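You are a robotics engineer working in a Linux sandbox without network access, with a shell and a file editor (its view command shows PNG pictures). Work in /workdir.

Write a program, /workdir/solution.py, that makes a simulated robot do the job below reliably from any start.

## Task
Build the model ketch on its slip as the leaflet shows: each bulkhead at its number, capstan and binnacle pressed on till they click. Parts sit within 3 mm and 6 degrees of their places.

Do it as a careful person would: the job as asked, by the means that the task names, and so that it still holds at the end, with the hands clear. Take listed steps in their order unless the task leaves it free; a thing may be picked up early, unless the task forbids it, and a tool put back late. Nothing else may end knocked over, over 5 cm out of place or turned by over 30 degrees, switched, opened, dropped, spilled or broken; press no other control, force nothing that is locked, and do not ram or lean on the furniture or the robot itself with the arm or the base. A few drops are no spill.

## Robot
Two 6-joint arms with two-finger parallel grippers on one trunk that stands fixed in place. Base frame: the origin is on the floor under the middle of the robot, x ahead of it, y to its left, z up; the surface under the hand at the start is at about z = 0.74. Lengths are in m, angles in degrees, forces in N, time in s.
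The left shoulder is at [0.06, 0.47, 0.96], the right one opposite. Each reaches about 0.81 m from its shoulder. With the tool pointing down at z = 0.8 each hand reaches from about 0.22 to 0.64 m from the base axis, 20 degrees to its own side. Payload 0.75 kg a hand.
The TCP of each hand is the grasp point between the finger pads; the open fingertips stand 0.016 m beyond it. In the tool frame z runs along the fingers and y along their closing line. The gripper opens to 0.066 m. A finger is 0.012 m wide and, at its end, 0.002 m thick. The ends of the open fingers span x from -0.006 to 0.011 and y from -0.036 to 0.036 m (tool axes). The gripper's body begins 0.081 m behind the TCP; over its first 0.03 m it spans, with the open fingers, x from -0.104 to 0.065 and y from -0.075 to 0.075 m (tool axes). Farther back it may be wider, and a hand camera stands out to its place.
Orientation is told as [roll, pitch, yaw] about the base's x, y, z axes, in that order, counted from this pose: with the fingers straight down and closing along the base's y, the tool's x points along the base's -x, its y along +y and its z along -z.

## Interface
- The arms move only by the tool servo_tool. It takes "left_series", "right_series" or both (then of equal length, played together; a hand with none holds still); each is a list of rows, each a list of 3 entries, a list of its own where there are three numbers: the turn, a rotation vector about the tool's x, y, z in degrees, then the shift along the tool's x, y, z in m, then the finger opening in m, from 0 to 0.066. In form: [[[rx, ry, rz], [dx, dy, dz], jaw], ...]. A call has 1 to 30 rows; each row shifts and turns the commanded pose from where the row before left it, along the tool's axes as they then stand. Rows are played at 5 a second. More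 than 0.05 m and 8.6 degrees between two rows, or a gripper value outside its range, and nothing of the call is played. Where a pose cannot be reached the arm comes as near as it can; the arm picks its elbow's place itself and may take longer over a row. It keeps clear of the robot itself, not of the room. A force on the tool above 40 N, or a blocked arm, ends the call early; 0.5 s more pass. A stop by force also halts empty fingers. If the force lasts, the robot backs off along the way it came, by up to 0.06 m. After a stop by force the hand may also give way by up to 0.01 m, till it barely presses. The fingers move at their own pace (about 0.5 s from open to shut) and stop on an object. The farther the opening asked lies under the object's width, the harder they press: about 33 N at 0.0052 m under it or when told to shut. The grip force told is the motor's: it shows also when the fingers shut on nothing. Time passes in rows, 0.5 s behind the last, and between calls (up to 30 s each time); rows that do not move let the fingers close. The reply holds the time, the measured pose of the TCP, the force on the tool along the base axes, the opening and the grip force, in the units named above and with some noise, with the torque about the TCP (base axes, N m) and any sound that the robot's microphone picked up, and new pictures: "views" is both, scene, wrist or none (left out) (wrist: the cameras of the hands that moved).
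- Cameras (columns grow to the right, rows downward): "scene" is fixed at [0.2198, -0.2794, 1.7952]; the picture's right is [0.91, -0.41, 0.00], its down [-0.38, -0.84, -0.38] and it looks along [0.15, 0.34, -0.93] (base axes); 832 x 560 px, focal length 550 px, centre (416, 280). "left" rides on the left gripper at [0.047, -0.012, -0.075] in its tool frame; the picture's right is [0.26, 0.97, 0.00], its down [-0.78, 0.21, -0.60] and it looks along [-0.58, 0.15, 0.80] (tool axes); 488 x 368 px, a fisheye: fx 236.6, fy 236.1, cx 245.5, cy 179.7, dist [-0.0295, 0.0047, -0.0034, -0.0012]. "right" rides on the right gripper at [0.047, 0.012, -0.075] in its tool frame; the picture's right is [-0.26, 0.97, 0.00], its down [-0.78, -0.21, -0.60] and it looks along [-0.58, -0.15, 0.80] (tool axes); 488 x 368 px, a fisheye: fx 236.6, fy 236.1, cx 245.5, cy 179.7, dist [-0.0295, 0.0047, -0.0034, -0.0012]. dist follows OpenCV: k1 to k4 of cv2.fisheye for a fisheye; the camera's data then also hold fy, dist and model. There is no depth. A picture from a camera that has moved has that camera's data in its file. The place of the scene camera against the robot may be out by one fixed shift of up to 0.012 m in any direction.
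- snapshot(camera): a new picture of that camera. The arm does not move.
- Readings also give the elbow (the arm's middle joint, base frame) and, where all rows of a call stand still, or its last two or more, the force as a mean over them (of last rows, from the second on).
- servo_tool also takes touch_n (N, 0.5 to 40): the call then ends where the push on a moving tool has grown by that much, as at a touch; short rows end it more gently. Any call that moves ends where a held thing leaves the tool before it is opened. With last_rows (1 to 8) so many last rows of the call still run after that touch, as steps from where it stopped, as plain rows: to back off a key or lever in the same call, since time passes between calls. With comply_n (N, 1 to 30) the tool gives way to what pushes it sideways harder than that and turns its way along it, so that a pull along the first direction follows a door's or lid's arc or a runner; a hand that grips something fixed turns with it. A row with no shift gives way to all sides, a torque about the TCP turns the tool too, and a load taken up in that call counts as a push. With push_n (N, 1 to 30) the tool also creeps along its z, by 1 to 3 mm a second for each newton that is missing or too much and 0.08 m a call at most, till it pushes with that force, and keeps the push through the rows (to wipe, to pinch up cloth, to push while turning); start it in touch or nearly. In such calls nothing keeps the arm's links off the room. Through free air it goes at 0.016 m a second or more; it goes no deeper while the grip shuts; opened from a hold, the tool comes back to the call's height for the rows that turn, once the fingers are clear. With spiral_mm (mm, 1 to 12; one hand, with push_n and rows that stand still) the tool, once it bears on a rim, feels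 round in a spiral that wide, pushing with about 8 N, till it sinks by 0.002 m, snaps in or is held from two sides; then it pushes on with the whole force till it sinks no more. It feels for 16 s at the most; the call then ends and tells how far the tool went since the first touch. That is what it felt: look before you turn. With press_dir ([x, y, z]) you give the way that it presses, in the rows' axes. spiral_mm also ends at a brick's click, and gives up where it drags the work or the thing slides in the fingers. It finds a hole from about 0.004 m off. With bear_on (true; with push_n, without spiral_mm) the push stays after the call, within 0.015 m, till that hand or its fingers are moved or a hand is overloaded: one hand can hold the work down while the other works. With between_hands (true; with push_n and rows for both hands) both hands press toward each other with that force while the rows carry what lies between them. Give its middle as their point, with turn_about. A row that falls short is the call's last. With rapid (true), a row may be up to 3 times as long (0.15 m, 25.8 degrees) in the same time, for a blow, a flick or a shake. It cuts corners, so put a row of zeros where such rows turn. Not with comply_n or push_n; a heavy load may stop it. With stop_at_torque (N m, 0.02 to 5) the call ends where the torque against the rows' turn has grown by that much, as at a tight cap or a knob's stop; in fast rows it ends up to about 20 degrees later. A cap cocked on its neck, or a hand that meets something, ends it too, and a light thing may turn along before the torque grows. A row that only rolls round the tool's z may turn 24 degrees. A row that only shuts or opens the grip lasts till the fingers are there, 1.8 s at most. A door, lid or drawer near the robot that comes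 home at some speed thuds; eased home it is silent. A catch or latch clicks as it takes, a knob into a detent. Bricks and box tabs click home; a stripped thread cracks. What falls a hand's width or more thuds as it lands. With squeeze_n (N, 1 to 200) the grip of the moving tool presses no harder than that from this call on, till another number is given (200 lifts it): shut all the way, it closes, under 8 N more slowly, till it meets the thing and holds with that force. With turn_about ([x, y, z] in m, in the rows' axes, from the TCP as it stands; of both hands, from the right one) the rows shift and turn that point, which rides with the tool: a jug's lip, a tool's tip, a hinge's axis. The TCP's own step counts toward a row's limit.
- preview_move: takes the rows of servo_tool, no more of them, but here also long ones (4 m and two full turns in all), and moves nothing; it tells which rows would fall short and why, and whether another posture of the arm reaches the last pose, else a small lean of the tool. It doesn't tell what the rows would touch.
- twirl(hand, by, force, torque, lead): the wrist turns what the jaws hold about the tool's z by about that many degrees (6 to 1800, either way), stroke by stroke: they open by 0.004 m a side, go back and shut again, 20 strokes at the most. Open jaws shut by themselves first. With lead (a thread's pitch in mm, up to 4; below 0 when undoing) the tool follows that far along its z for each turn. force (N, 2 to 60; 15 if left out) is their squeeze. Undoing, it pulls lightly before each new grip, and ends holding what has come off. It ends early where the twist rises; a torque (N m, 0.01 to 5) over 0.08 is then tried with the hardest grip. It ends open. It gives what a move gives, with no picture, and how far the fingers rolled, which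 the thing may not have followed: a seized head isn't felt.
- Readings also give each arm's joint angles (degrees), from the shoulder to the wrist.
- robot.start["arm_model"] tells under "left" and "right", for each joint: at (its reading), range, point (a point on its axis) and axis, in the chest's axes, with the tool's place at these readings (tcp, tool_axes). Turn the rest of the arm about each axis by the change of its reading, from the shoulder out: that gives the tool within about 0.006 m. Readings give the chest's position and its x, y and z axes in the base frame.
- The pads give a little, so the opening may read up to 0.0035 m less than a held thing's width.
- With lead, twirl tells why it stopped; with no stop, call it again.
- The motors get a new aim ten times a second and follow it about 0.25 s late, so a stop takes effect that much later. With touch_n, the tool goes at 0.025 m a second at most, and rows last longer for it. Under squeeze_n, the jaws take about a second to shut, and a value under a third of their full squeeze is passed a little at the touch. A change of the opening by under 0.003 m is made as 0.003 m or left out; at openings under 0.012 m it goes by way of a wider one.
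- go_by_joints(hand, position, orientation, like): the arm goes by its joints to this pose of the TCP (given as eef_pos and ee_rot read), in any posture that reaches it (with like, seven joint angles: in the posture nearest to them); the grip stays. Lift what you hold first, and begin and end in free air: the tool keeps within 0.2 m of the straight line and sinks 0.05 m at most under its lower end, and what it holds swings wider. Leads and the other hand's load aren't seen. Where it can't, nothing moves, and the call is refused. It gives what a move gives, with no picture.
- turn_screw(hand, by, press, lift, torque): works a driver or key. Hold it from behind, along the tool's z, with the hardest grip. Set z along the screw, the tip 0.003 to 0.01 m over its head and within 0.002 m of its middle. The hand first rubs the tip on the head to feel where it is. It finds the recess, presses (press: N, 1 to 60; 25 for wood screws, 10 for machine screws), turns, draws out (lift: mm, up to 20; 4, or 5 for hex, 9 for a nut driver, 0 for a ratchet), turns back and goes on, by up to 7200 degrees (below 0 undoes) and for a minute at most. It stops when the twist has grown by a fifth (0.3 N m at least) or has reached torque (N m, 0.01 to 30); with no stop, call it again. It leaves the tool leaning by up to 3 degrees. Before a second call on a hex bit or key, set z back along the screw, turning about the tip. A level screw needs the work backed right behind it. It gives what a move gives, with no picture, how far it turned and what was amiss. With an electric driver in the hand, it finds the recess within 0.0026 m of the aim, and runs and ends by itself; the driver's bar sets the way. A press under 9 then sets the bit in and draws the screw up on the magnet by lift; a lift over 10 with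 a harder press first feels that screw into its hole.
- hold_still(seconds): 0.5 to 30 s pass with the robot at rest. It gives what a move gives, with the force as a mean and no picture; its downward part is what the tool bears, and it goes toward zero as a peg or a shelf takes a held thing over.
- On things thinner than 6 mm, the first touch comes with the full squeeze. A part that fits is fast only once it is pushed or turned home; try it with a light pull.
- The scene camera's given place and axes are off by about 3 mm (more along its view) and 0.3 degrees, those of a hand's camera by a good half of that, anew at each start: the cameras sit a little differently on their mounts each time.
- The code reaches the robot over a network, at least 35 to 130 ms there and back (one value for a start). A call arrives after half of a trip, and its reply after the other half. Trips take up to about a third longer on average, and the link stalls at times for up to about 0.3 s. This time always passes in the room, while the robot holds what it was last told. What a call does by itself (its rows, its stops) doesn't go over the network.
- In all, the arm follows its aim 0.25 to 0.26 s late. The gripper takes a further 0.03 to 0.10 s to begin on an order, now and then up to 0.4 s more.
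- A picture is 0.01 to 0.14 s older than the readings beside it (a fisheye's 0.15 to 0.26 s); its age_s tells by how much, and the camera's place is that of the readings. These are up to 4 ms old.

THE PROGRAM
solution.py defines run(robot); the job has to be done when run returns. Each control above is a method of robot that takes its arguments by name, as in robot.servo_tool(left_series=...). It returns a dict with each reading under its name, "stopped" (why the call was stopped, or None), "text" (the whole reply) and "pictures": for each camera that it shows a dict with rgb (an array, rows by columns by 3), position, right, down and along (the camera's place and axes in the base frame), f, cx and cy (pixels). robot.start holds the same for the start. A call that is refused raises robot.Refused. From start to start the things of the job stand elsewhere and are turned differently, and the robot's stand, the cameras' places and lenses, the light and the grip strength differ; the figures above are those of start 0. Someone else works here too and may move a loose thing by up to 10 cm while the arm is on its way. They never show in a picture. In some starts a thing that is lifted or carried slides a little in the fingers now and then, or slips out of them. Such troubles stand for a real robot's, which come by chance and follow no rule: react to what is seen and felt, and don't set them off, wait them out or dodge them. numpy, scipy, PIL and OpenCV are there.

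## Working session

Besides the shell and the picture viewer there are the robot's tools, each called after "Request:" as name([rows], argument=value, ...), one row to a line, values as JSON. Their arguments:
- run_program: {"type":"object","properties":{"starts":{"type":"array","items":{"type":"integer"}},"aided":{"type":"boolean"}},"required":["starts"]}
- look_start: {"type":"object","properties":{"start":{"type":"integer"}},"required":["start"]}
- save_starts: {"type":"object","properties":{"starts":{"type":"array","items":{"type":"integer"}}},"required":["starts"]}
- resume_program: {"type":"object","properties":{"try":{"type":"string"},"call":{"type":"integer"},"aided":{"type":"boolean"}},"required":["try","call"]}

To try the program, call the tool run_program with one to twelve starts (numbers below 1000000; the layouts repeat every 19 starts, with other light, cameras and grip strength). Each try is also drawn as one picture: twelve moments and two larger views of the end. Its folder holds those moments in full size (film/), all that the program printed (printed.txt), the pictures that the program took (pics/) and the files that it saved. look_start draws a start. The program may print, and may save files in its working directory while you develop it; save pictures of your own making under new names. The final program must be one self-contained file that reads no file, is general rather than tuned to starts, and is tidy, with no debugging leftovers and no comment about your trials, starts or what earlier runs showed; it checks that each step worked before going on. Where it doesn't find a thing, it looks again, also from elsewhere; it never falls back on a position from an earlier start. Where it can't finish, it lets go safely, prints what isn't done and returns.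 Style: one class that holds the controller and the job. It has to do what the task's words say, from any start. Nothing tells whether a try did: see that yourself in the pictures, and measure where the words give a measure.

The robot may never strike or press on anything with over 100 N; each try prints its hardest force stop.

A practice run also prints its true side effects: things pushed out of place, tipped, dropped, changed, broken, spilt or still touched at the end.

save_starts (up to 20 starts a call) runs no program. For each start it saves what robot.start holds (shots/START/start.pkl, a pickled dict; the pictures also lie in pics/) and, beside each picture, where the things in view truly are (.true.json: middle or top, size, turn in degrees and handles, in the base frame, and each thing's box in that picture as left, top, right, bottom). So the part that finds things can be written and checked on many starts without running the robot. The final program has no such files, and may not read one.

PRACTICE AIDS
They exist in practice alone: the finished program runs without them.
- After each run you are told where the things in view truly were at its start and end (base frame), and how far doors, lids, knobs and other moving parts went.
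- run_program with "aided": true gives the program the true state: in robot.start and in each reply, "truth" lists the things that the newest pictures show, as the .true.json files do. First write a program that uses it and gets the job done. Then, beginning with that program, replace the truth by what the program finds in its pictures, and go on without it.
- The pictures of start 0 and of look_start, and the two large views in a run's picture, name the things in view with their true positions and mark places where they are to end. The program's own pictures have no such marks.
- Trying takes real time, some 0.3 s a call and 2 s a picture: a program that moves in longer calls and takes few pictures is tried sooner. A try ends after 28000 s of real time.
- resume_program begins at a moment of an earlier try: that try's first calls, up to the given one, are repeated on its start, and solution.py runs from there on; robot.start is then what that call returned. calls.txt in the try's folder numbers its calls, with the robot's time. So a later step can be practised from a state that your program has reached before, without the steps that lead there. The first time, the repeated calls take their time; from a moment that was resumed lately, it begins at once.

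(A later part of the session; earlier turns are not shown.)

```bash
cd /workdir && cat src/job.py
```

```text
    # ------------------------------------------------------------ taking and releasing

    def take(self, arm, thing, turned, k, skew=np.eye(4)):
        """Grip a thing that stands still. One that is gripped askew is only good for putting down in a better place."""
        thing.local = thing.local @ thing.turns[turned]
        grip, width = thing.grasps.poses[0, k], thing.grasps.widths[k]
        thing.picks += 1
        thing.grasps.costs[k] += 0.3
        goal, obstacles = self.place(thing) @ grip @ skew, self.obstacles()
        wide = clearance(hand_bodies(shifted(goal, Z * 0.05), WIDEST), obstacles, 0.01) >= 0.01
        self.travel(arm, shifted(goal, Z * 0.05), WIDEST if wide else self.opening(goal, width, obstacles)[0])
        self.confirm(arm, thing)
        goal, askew = self.place(thing) @ grip @ skew, skew[1, 1] < 0.98
        arm.jaw, _ = self.opening(goal, width, self.obstacles())
        self.glide(arm, shifted(goal, Z * 0.04), shifted(goal, Z * 0.016), pace=0.008)
        if not self.lower(arm, arm, goal, 0, 7 * MM, 4 * MM, 0.7) and self.height(arm, goal) > 2.5 * MM:
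            thing.lost = self.root(thing).lost = True
            raise RuntimeError(f'the fingers landed on something by the {thing.name}')
        self.ease(arm)
        self.grip(arm, thing, grip, width, 0.012 * askew)
        thing.snags = SNAGS * askew

    def grip(self, arm, thing, grip, width, doubt=0):
        thing.touched, thing.grip = True, grip
        self.set_jaw(arm, 0.0)
        if not -4.5 * MM - doubt < arm.width - width < 2.5 * MM + doubt:
            thing.lost = self.root(thing).lost = not self.holder(thing)
            raise RuntimeError(f'the fingers missed the {thing.name}')

    def confirm(self, arm, thing):
        """Look whether a thing is still where it was."""
        root, view = self.root(thing), self.snap(arm.camera)
        board_gone = root.host is not None and self.observe(view, self.board)['board'] is False
        for shift, angle in ((1.5 * MM, 0.7 * DEG), (8 * MM, 5 * DEG)):
            self.loosen(root, (shift, shift, 0), (0, 0, angle))
            self.loosen(thing, 0.15 * shift, 0.15 * angle)
            if self.shows(view, thing) is not False:
                return
        (thing if root is thing or self.shows(view, root) else root).lost = True
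        self.board.lost |= board_gone
        raise RuntimeError(f'the {thing.name} is not where it was')

    def pinch(self, arm, part):
        """Hang a part on the hand that grips it. The fingers square it up and centre it; along them it lies as it may."""
        slide = inverse(self.place(arm) @ PADS) @ self.place(part) @ part.grip @ PADS
        slide = pose(slide[:3, 3] * (1, 0, 1), turn(Y * difference(slide, np.eye(4))[4]))
        self.put(part, arm, PADS @ slide @ inverse(part.grip @ PADS), *IN_HAND)
        arm.held = part

    def lift(self, arm, part):
        self.pinch(arm, part)
        here, part.pressed, part.clicked = self.place(arm), 0, False
        self.glide(arm, *[shifted(here, Z * height) for height in (0.004, 0.01, 0.018, 0.028, 0.07)], pace=0.014)

    def let_go(self, arm, parent):
        self.ease(arm)
        part, arm.held = arm.held, None
        self.hang(part, parent, 2 * MM, 3 * DEG)
        self.withdraw(arm)

    def withdraw(self, arm, rises=(0.5, 0, 1)):
        """Open the fingers and draw them back the freest way."""
        here, obstacles = self.place(arm), self.obstacles() + self.bodies(self.other(arm))
        if arm.jaw == 0:
            self.set_jaw(arm, self.opening(here, arm.width + 2 * MM, obstacles)[0])
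        ways = [unit(Z * share - here[:3, 2] * (1 - share)) for share in rises]
        way = max(ways, key=lambda way: sum(clearance(hand_bodies(shifted(here, way * s), arm.width), obstacles, 0.012)
                                            for s in (0.008, 0.016, 0.03, 0.05)))
        self.glide(arm, *[shifted(here, way * s) for s in (0.006, 0.016, 0.05)], pace=0.014)

    def put_down(self, arm, part, goal):
        self.travel(arm, shifted(self.tool_for(arm, part, goal), Z * 0.04))
        self.glide(arm, shifted(self.tool_for(arm, part, goal), Z * 0.012))
        self.lower(arm, part, goal, -8 * MM, 6 * MM)
        self.let_go(arm, None)
        part.lost = True

    def hand_over(self, giver, part, hold, turned, k):
        """Hold a part out and take it with the other hand."""
        taker, grip, width = self.other(giver), part.grasps.poses[turned, k], part.grasps.widths[k]
        part.grasps.costs[k] += 0.3
        self.travel(giver, self.tool_for(giver, part, hold))
        self.travel(taker, self.place(part) @ grip @ pose(-Z * 0.11), WIDEST)
        self.see_held(giver, part, [self.snap(giver.camera), self.snap(taker.camera)])
        if np.linalg.norm(difference(self.place(part), hold) * (1, 1, 1, 0.1, 0.1, 0.1)) > 0.025:
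            raise RuntimeError(f'the {part.name} has shifted in the hand')
        self.glide(taker, self.place(part) @ grip @ pose(-Z * 0.06))
        self.measure(self.snap(taker.camera), part)
        taker.jaw = min(width + 0.014, WIDEST)
        self.reach_in(taker, self.place(part) @ grip, 6)
        self.grip(taker, part, grip, width)
        self.pinch(taker, part)
        self.loosen(part, MM, 2 * DEG, PADS[:3, 3])
        giver.held = None
        self.withdraw(giver, (0,))

    def drag(self, base, goal):
        """Take a base near its middle and slide it over the bench."""
        plan = self.plan_drag(base, goal)
        if plan is None:
            raise LookupError(f'no way to slide the {base.name}')
        self.take(plan[0], base, *plan[1:])
        self.slide(plan[0], base, goal)

    def tow(self, arm, grip, path):
        """Take the slip by an end and slide it over the bench."""
        self.travel(arm, self.place(self.slip) @ grip @ pose(-Z * 0.06), WIDEST)
        self.confirm(arm, self.slip)
        arm.jaw = 0.022
        self.reach_in(arm, self.place(self.slip) @ grip, 4)
        self.grip(arm, self.slip, grip, 6 * MM)
        self.slide(arm, self.slip, *path)

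    def slide(self, arm, base, *path):
        grip = inverse(self.place(base)) @ self.place(arm)
        try:
            self.glide(arm, *[T @ grip for T in path], pace=0.008)
        finally:
            moved = self.place(arm) @ inverse(grip)
            self.put(base, None, flat_pose(*moved[:2, 3], TABLE, yaw_of(moved)), (6 * MM, 6 * MM, 0.4 * MM),
                     (0.1 * DEG, 0.1 * DEG, 4 * DEG), self.place(arm)[:3, 3])
        self.withdraw(arm)
        self.set_jaw(arm, WIDEST)
        self.confirm(arm, base)

    # ------------------------------------------------------------ fitting a part

    def watch(self, arm, part, tool):
        """Have the other hand's camera look at a held part and at its seat, from another side than the last time."""
        point = self.seat(part)[:3, 3] + Z * (part.entry + 0.015)
        helper, things = self.other(arm), [self.things[part.host], part]
        avoid = hand_bodies(shifted(tool, Z * part.entry / 2), WIDEST)
        for sights, ranges in ((part.sights, (0.13, 0.18, 0.25)), ((), (0.13, 0.18, 0.25, 0.32, 0.4))):
            q = self.viewpoint(helper, point, things, sights, ranges, avoid, tool[:3, 1])
            if q is not None:
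                self.travel(helper, q, WIDEST)
                part.sights = [self.sight(helper.camera, point)]
                return

    def see_hull(self, *cameras):
        """Take pictures and measure the hull in them; the slip may have been pushed."""
        views, hull = [self.snap(camera) for camera in cameras], [self.slip] + [self.deck] * (self.deck.parent is self.slip)
        for shift, angle in ((MM, 0.5 * DEG), (8 * MM, 4 * DEG)):
            self.loosen(self.slip, (shift, shift, 0), (0, 0, angle))
            if any([any(self.observe(view, *hull).values()) for view in views]):
                return views
        self.slip.lost = True
        raise RuntimeError('the slip is not where it was')

    def see_held(self, arm, part, views):
        """Measure a held part, which may have slid or swung in the fingers."""
        self.loosen(part, (1.2 * MM, 0.2 * MM, 1.2 * MM), (0.3 * DEG, 2 * DEG, 0.3 * DEG), PADS[:3, 3])
        fits, others = [self.measure(view, part) for view in views], self.shapes(part)
        tracked = any(fit.good for fit in fits) and all(fit.share > 0.7 * part.least or fit.count < 20 for fit in fits)
        tool = self.place(arm)
        kept = fit_shape(views, part.shape, self.place(part), play_of(MM, DEG), others, (3, 2), spacing=2.5)
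        slid = any_slide(views, part, tool, part.local, others)
        if tracked and slid.merit < kept.merit + 0.12:
            return
        shows = slid.share > 0.9 * part.least
        self.put(part, arm, inverse(tool) @ slid.pose if shows else part.local, *IN_HAND)
        if not shows or not any([self.measure(view, part).good for view in views]):
            raise RuntimeError(f'the {part.name} does not show in the hand')

    def fit(self, arm, part, turned):
        """Put a held part into its seat and release it."""
        tool = self.tool_for(arm, part, self.seat(part) @ turned)
        self.travel(arm, shifted(tool, Z * (part.entry + 0.036)))
        self.watch(arm, part, tool)
        for attempt in range(5):
            self.see_held(arm, part, self.see_hull(self.other(arm).camera, arm.camera))
            goal = shifted(self.seat(part) @ turned, aim_off(part.tries))
            error = difference(self.place(part), goal)
            if np.linalg.norm(error[:2]) < (0.9 + 0.4 * attempt) * MM and np.linalg.norm(error[3:]) < 1.5 * DEG and error[2] < part.entry + 7 * MM:
                if self.feel_in(arm, part, goal):
                    break
                part.tries += 1
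                self.glide(arm, shifted(self.place(arm), Z * (part.entry + 0.012 - self.height(part, goal))))
            elif self.plan_fit(arm, part, turned[None]) is None:
                return
            elif attempt < 4:
                self.close_in(arm, part, goal, part.entry + 3.5 * MM)
        else:
            raise RuntimeError(f'the {part.name} did not go in')
        self.lower(arm, part, goal, 6 * MM, 10 * MM, 8 * MM, 0)
        self.push_home(arm, part)

    def feel_in(self, arm, part, goal):
        """Lower a part until its seat has caught it; where it lands on a rim, rub it round lightly."""
        self.lower(arm, part, goal, part.entry + 1.5 * MM, 5.5 * MM)
        for _ in range(5):
            if np.linalg.norm(difference(self.place(part), goal)[:2]) > 0.6 * MM and self.height(part, goal) > part.entry:
                self.step_down(arm, part, goal, 0.2 * MM)
        self.lower(arm, part, goal, part.caught + 0.012, 5.5 * MM, 5 * MM)
        for radius in (2.5 * MM, 4 * MM, None):
            sunk = self.lower(arm, part, goal, part.caught, 5.5 * MM, 2.5 * MM)
            over = np.linalg.norm(difference(self.place(part), goal)[:2]) < 3.3 * MM
            if sunk or not (over and radius):
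                return sunk and over
            self.play(arm, [shifted(arm.aim, (x, y, 0)) for x, y in circle(0, 0, radius, 8)] + [arm.aim])

    def bear_down(self, arm, part, force):
        """Push straight down on a part, harder and harder up to about that force or until it clicks; then stop pushing.
        Tells whether the hand was borne all along."""
        aim, tool = arm.aim, self.place(arm)
        for _ in range(force // 3):
            if part.clicked or self.reply[arm.name + '_wrist_force'][2] > 34 or self.height(arm, tool) < -6 * MM:
                break
            self.press(arm, tool, 3)
        sunk = self.height(arm, tool)
        self.play(arm, [shifted(aim, Z * sunk)], rest=0, stride=8 * MM)
        return sunk > -6 * MM

    def push_home(self, arm, part):
        """Push a held part lightly into its seat and release it."""
        with suppress(RuntimeError):
            self.lower(arm, part, self.seat(part), -6 * MM, 6 * MM, 4 * MM, 0)
            self.bear_down(arm, part, 3)
        self.let_go(arm, self.things[part.host])
        self.check_seat(part, self.other(arm).camera, arm.camera)

    def press_on(self, part):
        """Press a part that stands in its seat with the tips of the shut fingers, which cannot slide along it as a grip does."""
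        arm, tip = self.plan_press(part)
        self.travel(arm, shifted(self.place(part) @ tip, Z * 0.05), WIDEST)
        self.confirm(arm, part)
        arm.jaw, goal = 0.0, self.place(part) @ tip
        self.glide(arm, shifted(goal, Z * 0.04), shifted(goal, Z * 0.016), pace=0.008)
        self.lower(arm, arm, goal, 3 * MM, 7 * MM, 4 * MM, 0.7)
        if not self.lower(arm, arm, goal, -0.008 - part.caught, 7 * MM, 4 * MM, 0):
            part.pressed += int(self.bear_down(arm, part, 45 if part.clicks else 12))
        self.ease(arm)
        self.withdraw(arm)
        self.set_jaw(arm, WIDEST)
        self.check_seat(part, arm.camera)

    def check_seat(self, part, *cameras):
        """Measure a released part; it may have sunk home or stayed as it was."""
        host, released, views = self.things[part.host], part.local, self.see_hull(*cameras)
        rise = max(released[2, 3] - part.seat[2, 3], 0) / 2
        home = shifted(part.seat @ self.nearest_turn(part), Z * rise)
        for local, shift, angle in ((home, (0.6 * MM, 0.6 * MM, rise + 1.5 * MM), DEG), (released, 5 * MM, 8 * DEG)):
            self.put(part, host, local, shift, angle)
            if any([self.measure(view, part).good for view in views]):
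                return
        part.lost = True

    def nearest_turn(self, part):
        axes = (inverse(self.seat(part)) @ self.place(part))[:3, :3]
        return max(part.turns, key=lambda turned: np.sum(turned[:3, :3] * axes))

    def misfit(self, part):
        """The step from a part's seat to the part."""
        return difference(self.place(part), self.seat(part) @ self.nearest_turn(part)) * (1, 1, 1, 1, 1, len(part.turns) <= 2)

    def caught(self, part):
        step = self.misfit(part)
        return np.linalg.norm(step[:2]) < 2.5 * MM and step[2] < part.caught and np.linalg.norm(step[3:]) < 6 * DEG

    def seated(self, part):
        if part.lost or self.holder(part):
            return False
        step = self.misfit(part)
        home = part.clicked or not part.clicks or part.pressed > 1
        return home and np.linalg.norm(step[:3] * (1, 1, 0.85)) < 2.2 * MM and np.linalg.norm(step[3:]) < 4 * DEG

    def holder(self, part):
        return next((arm for arm in self.arms.values() if arm.held is part), None)

    # ------------------------------------------------------------ the job

    def make_room(self, part):
        """Draw the rack or the slip within reach for a part and for those that follow it; tells whether one was moved."""
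        ahead = self.parts[next(k for k, other in enumerate(self.parts) if other is part):]
        base, stand = self.rack, None
        if part.parent is base and not np.isfinite(self.best_turns(self.pick_options(part))).any():
            stand = self.plan_stand(base, [self.pick_needs(other) for other in ahead if other.parent is base])
        if stand is None and self.deck.parent is not self.slip:
            group = [other for other in ahead if (other.store == 'rack') == (part.store == 'rack') and not other.lost]
            base, stand = self.slip, self.plan_stand(self.slip, [self.seat_needs(other) for other in group])
        if stand is not None:
            self.drag(base, stand)
        return stand is not None

    def seize(self, part):
        """Pick a part up, if possible in a way that lets it be fitted; or first pick up what is in the way."""
        if len(part.turns) > 2 and abs(self.place(part)[2, 2]) < 0.95:
            axes = self.place(part)
            part.local = part.local @ flat_pose(0, 0, 0, np.arctan2(axes[2, 1], axes[2, 0]))
        plan, cost = self.plan_carry(part)
        for _ in range(3):
            if self.caught(part) or (cost < 3 and part.name not in ('bulkhead 1', 'deck')) or not self.make_room(part):
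                break
            plan, cost = self.plan_carry(part)
        if cost > 6 and not self.caught(part):
            pick, pick_cost = self.plan_pick(part)
            plan = pick if pick_cost + 3 < cost else plan
            if min(cost, pick_cost) > 6:
                part, plan = self.plan_clearing(part) or (part, plan)
        if plan is None:
            part.lost = True
            raise LookupError(f'no way to take the {part.name}')
        self.take(plan[0], part, *plan[1:])
        self.lift(plan[0], part)

    def set_aside(self, arm):
        """Put down what a hand holds."""
        part = arm.held
        goal, _ = self.plan_relay(arm, part, inverse(part.local), arm.width, self.onward_costs(part))
        if goal is None:
            raise LookupError(f'no place to put down the {part.name}')
        self.put_down(arm, part, goal)

    def advance(self, part):
        """Do the next thing that brings a part to its seat."""
        lost, arm = [thing for thing in (self.slip, self.rack, self.board, part) if thing.lost], self.holder(part)
        busy = [hand for hand in self.arms.values() if hand.held and hand is not arm]
        if lost:
            self.find(lost[0])
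        elif busy:
            self.set_aside(busy[0])
        elif self.caught(part) and arm:
            self.push_home(arm, part)
        elif self.caught(part) and part.pressed <= part.clicks:
            self.press_on(part)
        elif arm is None:
            self.seize(part)
        elif part.snags >= SNAGS:
            self.set_aside(arm)
        elif (turned := self.plan_fit(arm, part, part.turns)) is not None:
            self.fit(arm, part, turned)
        elif detour := self.plan_detour(arm, part, inverse(part.local), arm.width):
            detour[0](*detour[1:])
        else:
            self.set_aside(arm)

    def recover(self):
        """After a step that failed: note what was dropped, and bring empty hands clear."""
        for arm in self.arms.values():
            if arm.held and arm.width < 2 * MM:
                self.put(arm.held, None, pose((*self.middle(arm.held)[:2], TABLE)), 0.05, 30 * DEG)
                arm.held.lost, arm.held = True, None
            arm.synced = False
            self.ease(arm)
            if not arm.held and clearance(self.bodies(arm), self.obstacles() + self.bodies(self.other(arm)), 0.015) < 0.015:
                self.withdraw(arm)

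    def persist(self, thing, done, step, patience=30):
        """Repeat a step with a thing until it is done, whatever goes wrong on the way; tells whether it is."""
        failed = False
        while patience > 0 and not done(thing):
            patience -= 1
            try:
                if failed:
                    self.recover()
                step(thing)
                failed = False
            except self.troubles as trouble:
                print(f'{thing.name}: {trouble}')
                patience -= 12 if isinstance(trouble, LookupError) else 1
                thing.snags, failed = thing.snags + 1, True
        return done(thing)

    def mount(self, part):
        self.task = part
        return self.persist(part, self.seated, self.advance)

    def review(self, parts):
        """Look whether mounted parts are still in their seats."""
        view = None
        for part in (part for part in parts if not self.riders(part)):
            self.loosen(part, 0.7 * MM, 0.7 * DEG)
            with suppress(*self.troubles):
                if not (view and self.shows(view, part)):
                    view = None
                    view = self.look(self.middle(part), [part], ranges=(0.2, 0.26))
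                    if not self.shows(view, part):
                        view = None
                        self.verify(part)

    def assemble(self, parts):
        """Mount parts in their order, until a review finds them all in their seats; tells whether they are."""
        for _ in range(3):
            if not all(self.mount(part) for part in parts):
                return False
            self.review(parts)
            if all(map(self.seated, parts)):
                return True
        return False

    def at_home(self, base):
        return not base.lost and astray(self.place(base), base.home) < 0.03

    def bring_home(self, base):
        """Do the next thing that brings a base back to where it stood; a slip with its deck on can only be towed."""
        if base.lost:
            self.find(base)
        elif self.deck.parent is not base:
            step = difference(base.home, self.place(base))
            goals = (nudged(self.place(base), step * share) for share in (1, 0.9, 0.8, 0.6, 0.4))
            self.drag(base, next((goal for goal in goals if self.plan_drag(base, goal)), base.home))
        elif plan := self.plan_tow(base.home):
            self.tow(*plan)
        else:
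            raise LookupError('no way to tow it back')

    def build(self):
        """Do the job, put the bases back and clear the hands; tells what is not done."""
        arms, bases = self.arms.values(), [self.rack, self.slip]
        if not self.persist(self.bench, lambda _: all(arm.calibrated for arm in arms), lambda _: self.survey(), 14):
            return ['nothing is built']
        if self.assemble(self.parts[:7]):
            self.persist(self.rack, self.at_home, self.bring_home, 13)
            self.assemble(self.parts[7:])
        for arm in arms:
            if arm.held:
                self.persist(arm.held, lambda part: not self.holder(part), lambda part: self.set_aside(self.holder(part)), 4)
        for base in bases + [self.rack]:
            self.persist(base, self.at_home, self.bring_home, 13)
        for arm in arms:
            self.persist(self.bench, lambda _: self.resting(arm), lambda _: self.rest(arm), 4)
        return ([f'the {part.name} is not in its place' for part in self.parts if not self.seated(part)]
                + [f'the {part.name} was not heard to click' for part in self.parts if part.clicks and not part.clicked]
                + [f'the {base.name} is not back where it stood' for base in bases if not self.at_home(base)])
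```

```bash
cd /workdir && cat src/plan.py
```

```text
    # ------------------------------------------------------------ choosing grasps

    @staticmethod
    def reach_costs(arm, tools, lift, fine=False):
        """How awkward poses of the tool are for the arm, there and lifted; fine work wants a well bent elbow."""
        lifted = tools.copy()
        lifted[..., 2, 3] += lift
        q = solve_joints(arm.shoulder, np.array([tools, lifted])) - arm.errors.sum(0)
        room = joint_room(q).min(0)
        costs = 2.5 * np.exp(-np.abs(room) / (10 * DEG)) + fine * np.exp(3.5 - q[0, ..., 2] / (15 * DEG))
        return np.where((room > 0) & (tools[..., 2, 2] < 1.1 - fine), costs, np.inf)

    @staticmethod
    def opening(tool, width, obstacles):
        """How far to open the fingers for coming down to a pose, and the gap that this leaves."""
        ways = []
        for opening in min(width + 0.014, WIDEST), width + 0.008:
            gap = 7 * MM
            for height in (0, 0.015, 0.032, 0.05):
                gap = clearance(hand_bodies(shifted(tool, Z * height), opening), obstacles, gap, MM) if gap > MM else 0
            ways.append((gap, opening))
            if gap > 2.5 * MM:
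                break
        gap, opening = max(ways)
        return opening, gap

    def gap_cost(self, arm, tool, width, obstacles):
        """How tight it is for the open hand to come down to a pose."""
        opening, gap = self.opening(tool, width, obstacles)
        if gap <= MM or clearance([(HAND[3], arm_frames(arm.shoulder, solve_joints(arm.shoulder, tool)).forearm)], obstacles, 0.01) < 0.01:
            return np.inf
        return 1.4 * np.exp((MM - gap) / (1.5 * MM)) + (opening < width + 0.01)

    def options(self, thing, at, lift, but=(), fine=False):
        """The grasps of a thing at a pose: how awkward they are (by arm, turn and grasp) and how tight."""
        arms, tools = list(self.arms.values()), at @ thing.grasps.poses
        obstacles = self.obstacles(thing, *but) + [(thing.solid, at)]

        @lru_cache(maxsize=None)
        def tightness(a, turned, k):
            return self.gap_cost(arms[a], tools[turned, k], thing.grasps.widths[k], obstacles)

        return Record(arms=arms, reach=np.array([self.reach_costs(arm, tools, lift, fine) for arm in arms]), tightness=tightness)

    def pick_options(self, part):
        return self.options(part, self.place(part), 0.07)

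    def seat_options(self, part):
        return self.options(part, self.seat(part), part.entry + 0.04, fine=True)

    @staticmethod
    def best_turns(options):
        """For each arm and grasp, the cost of its best turn."""
        count, _, grasps = options.reach.shape
        return np.array([[cheapest(options.reach[a, :, k], lambda turned: options.tightness(a, turned, k))[1]
                          for k in range(grasps)] for a in range(count)])

    def seat(self, part):
        """Where a part belongs."""
        host = self.things[part.host]
        return (self.place(host) if host.host is None or host.parent is self.slip else self.seat(host)) @ part.seat

    def plan_carry(self, part):
        """The arm, turn and grasp that bring a part from where it is to its seat, and what that costs."""
        here, there = self.pick_options(part), self.seat_options(part)
        index, cost = cheapest(here.reach[:, :, None] + there.reach[:, None] + part.grasps.costs,
                               lambda a, t1, t2, k: here.tightness(a, t1, k) + there.tightness(a, t2, k))
        return index and (here.arms[index[0]], index[1], index[3]), cost

    def plan_pick(self, part):
        """The arm, turn and grasp that get hold of a part, if need be askew by a pose of the tool; and what that costs."""
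        arms, at = list(self.arms.values()), self.place(part)
        tools, obstacles = at @ part.grasps.poses, self.obstacles(part) + [(part.solid, at)]
        turned, k = np.nonzero((tools[..., 2, 2] < -0.3) & (np.abs(tools[..., 2, 1]) < 0.6))
        tools, widths = tools[turned, k], part.grasps.widths[k]
        shares = np.random.default_rng(part.picks).uniform(-1, 1, (80, 5)) * np.linspace(0, 1, 80)[:, None] ** 0.3
        skews = np.reshape([skew_of(tool, width, share) for tool, width in zip(tools, widths) for share in shares], (-1, 80, 4, 4))
        tools = tools[:, None] @ skews
        costs = 0.3 * part.grasps.costs[k][:, None] + 1.5 * shares.any(1) + np.linalg.norm(shares * (0.9, 0.9, 3.7, 0.6, 3.4), axis=1)
        dead_ends = 4 * np.isinf(self.onward_costs(part)[:, k, None])
        index, cost = cheapest(np.array([self.reach_costs(arm, tools, 0.07) for arm in arms]) + costs + dead_ends,
                               lambda a, g, s: self.gap_cost(arms[a], tools[g, s], widths[g], obstacles))
        if index is None:
            return None, cost
        a, g, s = index
        return (arms[a], turned[g], k[g], skews[g, s]), cost - dead_ends[a, g, 0]

    def plan_clearing(self, part):
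        """A loose part that keeps the hands from a part, with the arm, turn and grasp that let it be laid aside; or None."""
        for other in self.parts:
            if other is part or other.lost or self.root(other) is self.slip or np.linalg.norm(self.middle(other) - self.middle(part)) > 0.2:
                continue
            freed, here = self.options(part, self.place(part), 0.07, [other]), self.pick_options(other)
            tips = other.stances[:, None] @ other.grasps.poses[0] @ pose(Z * FINGERTIP)
            downward = (-tips[..., 2, 2] * (tips[..., 2, 3] > 4 * MM)).max(0)
            index, _ = cheapest(here.reach + np.where(downward > 0.6, other.grasps.costs - 3 * downward, np.inf), here.tightness)
            if index and cheapest(freed.reach + 0.3 * part.grasps.costs, freed.tightness)[1] < 4:
                return other, (here.arms[index[0]], *index[1:])
        return None

    def plan_fit(self, arm, part, turns):
        """The one of these turns in which a held part is best fitted, or None."""
        tools, obstacles = self.seat(part) @ turns @ inverse(part.local), self.obstacles()
        index, _ = cheapest(self.reach_costs(arm, tools, part.entry + 0.04, True),
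                            lambda turned: self.gap_cost(arm, tools[turned], arm.width, obstacles))
        return index and turns[index]

    def plan_press(self, part):
        """The arm, and the pose of its tool in a part's frame, with which the shut fingers' tips bear on the part's top."""
        arms, obstacles, tilts = list(self.arms.values()), self.obstacles(part), np.arange(-60, 61, 15) * DEG
        tips = np.array([[pose(part.top, turn(Z * yaw) @ FINGERS_DOWN @ turn(Y * tilt))
                          @ pose(-Z * FINGERTIP - X * (1.5 - 3.5 * np.sign(tilt)) * MM) for tilt in tilts]
                         for yaw in np.arange(0, 360, 20) * DEG])
        tools = self.place(part) @ tips
        index, _ = cheapest(np.array([self.reach_costs(arm, tools, 0.05, True) for arm in arms]) + 2 * np.abs(tilts),
                            lambda a, *k: self.gap_cost(arms[a], tools[k], 0, obstacles))
        if index is None:
            raise LookupError(f'no way to press the {part.name}')
        return arms[index[0]], tips[index[1:]]

    def on_bench(self, points, margin):
        """Which points lie so far inside the bench's edges."""
        return (np.abs(apply(inverse(self.place(self.bench)), points)[..., :2]) < np.subtract((0.396, 0.596), margin)).all(-1)

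    def fit_costs(self, part):
        """For each arm and grasp, how awkward it is to fit a part that is held so."""
        return self.best_turns(self.seat_options(part)) + part.grasps.costs

    def onward_costs(self, part):
        """The same, with the choice of handing it over first where the grasp leaves room for the other hand."""
        costs, poses, widths = self.fit_costs(part), part.grasps.poses, part.grasps.widths
        onward, wrists = costs.copy(), (poses @ pose(-Z * 0.09))[..., :3, 3]
        for a, k in np.argwhere(np.isinf(costs)):
            spans = np.linalg.norm(wrists - wrists[0, k], axis=2) * np.isfinite(costs[1 - a])
            farthest = zip(*np.unravel_index(np.argsort(-spans, axis=None)[:4], spans.shape))
            if any(spans[t, j] and hands_gap(poses[0, k], widths[k], poses[t, j], widths[j]) > 4 * MM for t, j in farthest):
                onward[a, k] = costs[1 - a].min() + 8 + part.grasps.costs[k]
        return onward

    def plan_detour(self, arm, part, grip, width):
        """How to go on with a part that cannot be fitted as it is held at grip: a method with its arguments, or None."""
        for costs in self.fit_costs, self.onward_costs:
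            usable = costs(part)
            goal, cost = self.plan_relay(arm, part, grip, width, usable)
            meeting, other_cost = self.plan_handover(arm, part, grip, width, usable[int(arm.name == 'left')])
            if min(cost, other_cost) < 20:
                return (self.hand_over, arm, part, *meeting) if other_cost < cost else (self.put_down, arm, part, goal)
        return None

    def plan_handover(self, giver, part, grip, width, usable):
        """Where to hold out a part, and the turn and grasp with which the other hand takes it; and what that costs."""
        taker, fingers, widths = self.other(giver), part.grasps.poses, part.grasps.widths
        costs = np.tile(usable, (len(part.turns), 1))
        for turned, k in np.argwhere(np.isfinite(costs)):
            gap = hands_gap(grip, width, fingers[turned, k], widths[k])
            free = gap > 3 * MM and clearance(way_in(fingers[turned, k], widths[k]), [(part.solid, np.eye(4))], MM, MM) >= MM
            costs[turned, k] += np.exp((5 * MM - gap) / (2 * MM)) if free else np.inf
        turned, k = np.unravel_index(np.argsort(costs, axis=None)[:30], costs.shape)
        random = np.random.default_rng(0)
        holds = np.tile(np.eye(4), (12000, 1, 1))
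        holds[:, :3, :3] = Rotation.random(len(holds), random).as_matrix()
        holds[:, :3, 3] = random.uniform((0.26, -0.15, 0.92), (0.46, 0.15, 1.08), (len(holds), 3))
        giving = self.reach_costs(giver, holds @ grip, 0)
        holds, giving = holds[giving < 1.5], giving[giving < 1.5]
        taking = [self.reach_costs(taker, holds[:, None] @ fingers[turned, k] @ pose(-Z * back), 0) for back in (0, 0.11)]
        obstacles = self.obstacles(part)

        def crowding(h, g):
            tools = holds[h] @ grip, holds[h] @ fingers[turned[g], k[g]] @ pose(-Z * 0.11)
            first, second = [self.bodies(arm, solve_joints(arm.shoulder, tool), WIDEST) for arm, tool in zip((giver, taker), tools)]
            return 0 if min(clearance(first + second, obstacles, 0.05), clearance(first, second, 0.05) + 0.01) >= 0.045 else np.inf

        total = giving[:, None] + np.maximum(*taking) + costs[turned, k]
        index, cost = cheapest(np.where(total < total.min(initial=20) + 1.5, total, np.inf), crowding)
        return index and (holds[index[0]], turned[index[1]], k[index[1]]), cost

    def plan_relay(self, arm, part, grip, width, usable):
        """Where to put down a part that is held at grip, if possible so that it can be taken again in a way that fits;
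        and what that costs, which is 20 or more where it cannot."""
        obstacles, table = self.obstacles(part), [(self.bench.solid, self.place(self.bench))]
        spots = [p for x in np.arange(0.22, 0.56, 0.03) for y in np.arange(-0.56, 0.57, 0.04) for p in [np.array([x, y, TABLE])]]
        spots += [apply(self.place(self.board), (x, y, MAT * MM)) for x in (-0.1, -0.05, 0, 0.05) for y in (0, 0.03, 0.06)]
        room = min(part.solid.radius, 0.035) + 0.02
        ball = solid(lathe([(room / MM, 2), (room / MM, 40)], count=8).blocks, 0.01)
        spots = [p for p in spots if self.on_bench(p, room) and clearance([(ball, pose(p))], obstacles, MM, MM) >= MM]
        spots = np.array([flat_pose(*p, yaw) for p in spots[::len(spots) // 40 + 1] for yaw in np.arange(0, 360, 30) * DEG])
        arms, places, costs, retakes = list(self.arms.values()), [], [], []
        for stance in [*part.stances, *stances(part.shape, [-self.place(part)[2, :3]])] * bool(len(spots)):
            steady = len(places) < len(part.stances) and apply(stance, part.solid.centre)[2] < 0.02
            tools = spots[0] @ stance @ part.grasps.poses
            turned, k = np.nonzero((tools[..., 2, 2] < -0.5) & (np.abs(tools[..., 2, 1]) < 0.2) & np.isfinite(usable).any(0))
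            gaps = np.array([self.gap_cost(arm, tools[i, j], part.grasps.widths[j], table) for i, j in zip(turned, k)])
            again = spots[:, None] @ stance @ part.grasps.poses[turned, k]
            ways = np.stack([self.reach_costs(a, again, 0.07) + gaps + cost[k] for a, cost in zip(arms, usable)], 1)
            onward = ways.min((1, 2), initial=20) if steady else np.full(len(spots), 25)
            places.append(spots @ stance)
            costs.append(self.reach_costs(arm, places[-1] @ grip, 0.07) + onward)
            retakes.append((np.where(ways < onward[:, None, None] + 1, ways, np.inf), again, part.grasps.widths[k], onward))

        def hemmed_in(s, k):
            ways, again, widths, onward = retakes[s]
            free = (np.isfinite(self.gap_cost(arms[a], again[k, g], widths[g], obstacles))
                    for a, g in np.argwhere(np.isfinite(ways[k])))
            return 0 if onward[k] >= 20 or any(free) else 20 - onward[k]

        def tightness(s, k):
            core = apply(places[s][k], (part.solid.points + part.solid.centre) / 2)
            borne, inland = (self.on_bench(core, margin).all() for margin in (0.01, 0.08))
            clear = borne and clearance([(part.solid, shifted(places[s][k], Z * 0.015))], obstacles, 0.012) >= 0.012
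            cost = self.gap_cost(arm, places[s][k] @ grip, width, obstacles) + (not inland) if clear else np.inf
            return cost + hemmed_in(s, k) if np.isfinite(cost) else cost

        index, cost = cheapest(np.array(costs), tightness)
        return index and places[index[0]][index[1]], cost

    # ------------------------------------------------------------ choosing where a base should stand

    def plan_drag(self, base, goal):
        """The arm and grasp that drag a base to the goal, or None. The base may follow only half of the hand's turn."""
        start, riders = self.place(base), self.riders(base)
        step = difference(goal, start)
        path = np.array([nudged(start, step * share) for share in np.linspace(0, 1, 5)])
        others = self.obstacles(base, self.bench, *riders)
        lagging = [nudged(start, step * (1, 1, 1, 1, 1, 0.5) * share) for share in (0.5, 1)]
        if not keeps_clear(base.solid, path, others, 0.01) or not keeps_clear(base.solid, [start] + lagging, others, 0):
            return None
        here = self.options(base, start, 0.05)
        there = self.options(base, goal, 0.05, riders)
        along = np.array([self.reach_costs(arm, path[:, None, None] @ base.grasps.poses, 0.05).max(0) for arm in here.arms])
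        index, _ = cheapest(along + base.grasps.costs, lambda *index: here.tightness(*index) + there.tightness(*index))
        return index and (here.arms[index[0]], *index[1:])

    def plan_tow(self, goal):
        """The arm and the grasp at an end of the slip that bring it nearest to the goal, and its poses on the way; or None.
        The slip turns as friction makes it. The stern goes first, for the hand needs more room there."""
        arms, grips, start = list(self.arms.values()), slip_ends(), self.place(self.slip)
        load = [self.slip] + self.riders(self.slip)
        others, things, obstacles = self.obstacles(*load), self.obstacles(self.bench, *load), self.obstacles()
        paths = np.array([[[start @ np.linalg.matrix_power(flat_pose(x, y, 0, grip[0, 3] * y / 0.16 ** 2), k) for k in range(12)]
                           for x, y in circle(0, 0, 0.015, 12)] for grip in grips])
        tools, misses = paths @ grips[:, None, None], np.reshape([astray(T, goal) for T in paths.reshape(-1, 4, 4)], paths.shape[:3])
        costs = np.maximum.accumulate([self.reach_costs(arm, tools, 0.04) for arm in arms], -1)
        costs += 100 * misses + 15 * grips[:, 0, 3, None, None]

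        @lru_cache(maxsize=None)
        def free(g, way, k):
            if k == 0:
                return clearance([body for back in (0, 0.02, 0.04, 0.06) for body in hand_bodies(tools[g, 0, 0] @ pose(-Z * back), 0.022)],
                                 obstacles, 3 * MM) >= 3 * MM
            return (free(g, way * (k > 1), k - 1) and keeps_clear(self.slip.solid, [start, paths[g, way, k]], things, 0.011)
                    and clearance(hand_bodies(tools[g, way, k], 0.022), others, 8 * MM) >= 8 * MM)

        index, _ = cheapest(np.where(misses < astray(start, goal) - 5 * MM, costs, np.inf), lambda _, *way: 0 if free(*way) else np.inf)
        return index and (arms[index[0]], grips[index[1]], paths[index[1:3]][1:index[3] + 1])

    def riders(self, base):
        """The things that stand on a base."""
        return [thing for thing in self.known() if thing.parent is base or getattr(thing.parent, 'parent', None) is base]

    def plan_stand(self, base, needs):
        """A better place for a base, or None. Each need is a list of ways to meet it: an arm, poses of the tool in the
        base's frame, their costs and how far they lift. The first need counts the most."""
        start = self.place(base)
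        steps = np.array([(x, y, yaw) for x in np.arange(-0.27, 0.1, 0.03) for y in np.arange(-0.16, 0.17, 0.04)
                          for yaw in np.arange(-60, 61, 15) * DEG]).round(6)
        stands = np.array([nudged(start, np.r_[x, y, 0, 0, 0, yaw]) for x, y, yaw in steps])
        moved = np.linalg.norm(steps * (5, 5, 1), axis=1)
        borne = self.on_bench(stands[:, None, :3, 3] + stands[:, None, :3, 0] * [[-0.12], [0.12]], 0.03).all(1)
        stands, moved = stands[borne | (moved == 0)], moved[borne | (moved == 0)]
        costs = moved + 2.0 * (moved > 0)
        for k, ways in enumerate(needs):
            ways = [np.concatenate([(self.reach_costs(arm, some[:, None] @ tools, lift, base is self.slip) + cost).min(1)
                                    for some in np.array_split(stands, len(stands) // 60 + 1)]) for arm, tools, cost, lift in ways]
            costs += np.min(ways + [np.full(len(stands), 14.0 if k else 100.0)], axis=0)
        index, _ = cheapest(costs, lambda k: np.inf if moved[k] and not self.plan_drag(base, stands[k])
                            else 8 * (base is self.slip and not self.towable(stands[k])))
        return stands[index] if moved[index] else None

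    def towable(self, stand):
        """Whether the slip could be towed home from a stand."""
        others = self.obstacles(self.slip, *self.parts)
        return astray(stand, self.slip.home) < 0.03 or any(
            np.isfinite([self.reach_costs(arm, tool, 0.04) for arm in self.arms.values()]).any()
            and clearance(hand_bodies(tool, WIDEST) + hand_bodies(tool @ pose(-Z * 0.06), WIDEST), others, 0.02) >= 0.02
            for tool in (stand @ grip for grip in slip_ends() if grip[0, 3] < 0))

    def seat_needs(self, part):
        """The ways to reach a part's seat, for plan_stand()."""
        picks = np.minimum(self.best_turns(self.pick_options(part)), 6.0) + part.grasps.costs
        seat, ways = inverse(self.place(self.slip)) @ self.seat(part), []
        slant = part.grasps.poses[0, :, 2, 2]
        for arm, costs in zip(self.arms.values(), picks):
            order = np.array([k for k in np.argsort(costs) if slant[k] < -0.3])
            order = order[np.unique(part.grasps.poses[0, order, :3, :3].round(2), axis=0, return_index=True)[1]]
            ways.append((arm, (seat @ part.grasps.poses[:, order]).reshape(-1, 4, 4), np.tile(costs[order], len(part.turns)),
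                         part.entry + 0.04))
        return ways

    def pick_needs(self, part):
        """The ways to reach a part in the rack, for plan_stand()."""
        downward = part.grasps.poses[0, :, 2, 2] < -0.5
        tools = (part.local @ part.grasps.poses[:, downward]).reshape(-1, 4, 4)
        return [(arm, tools, np.tile(part.grasps.costs[downward], len(part.turns)), 0.07) for arm in self.arms.values()]
```

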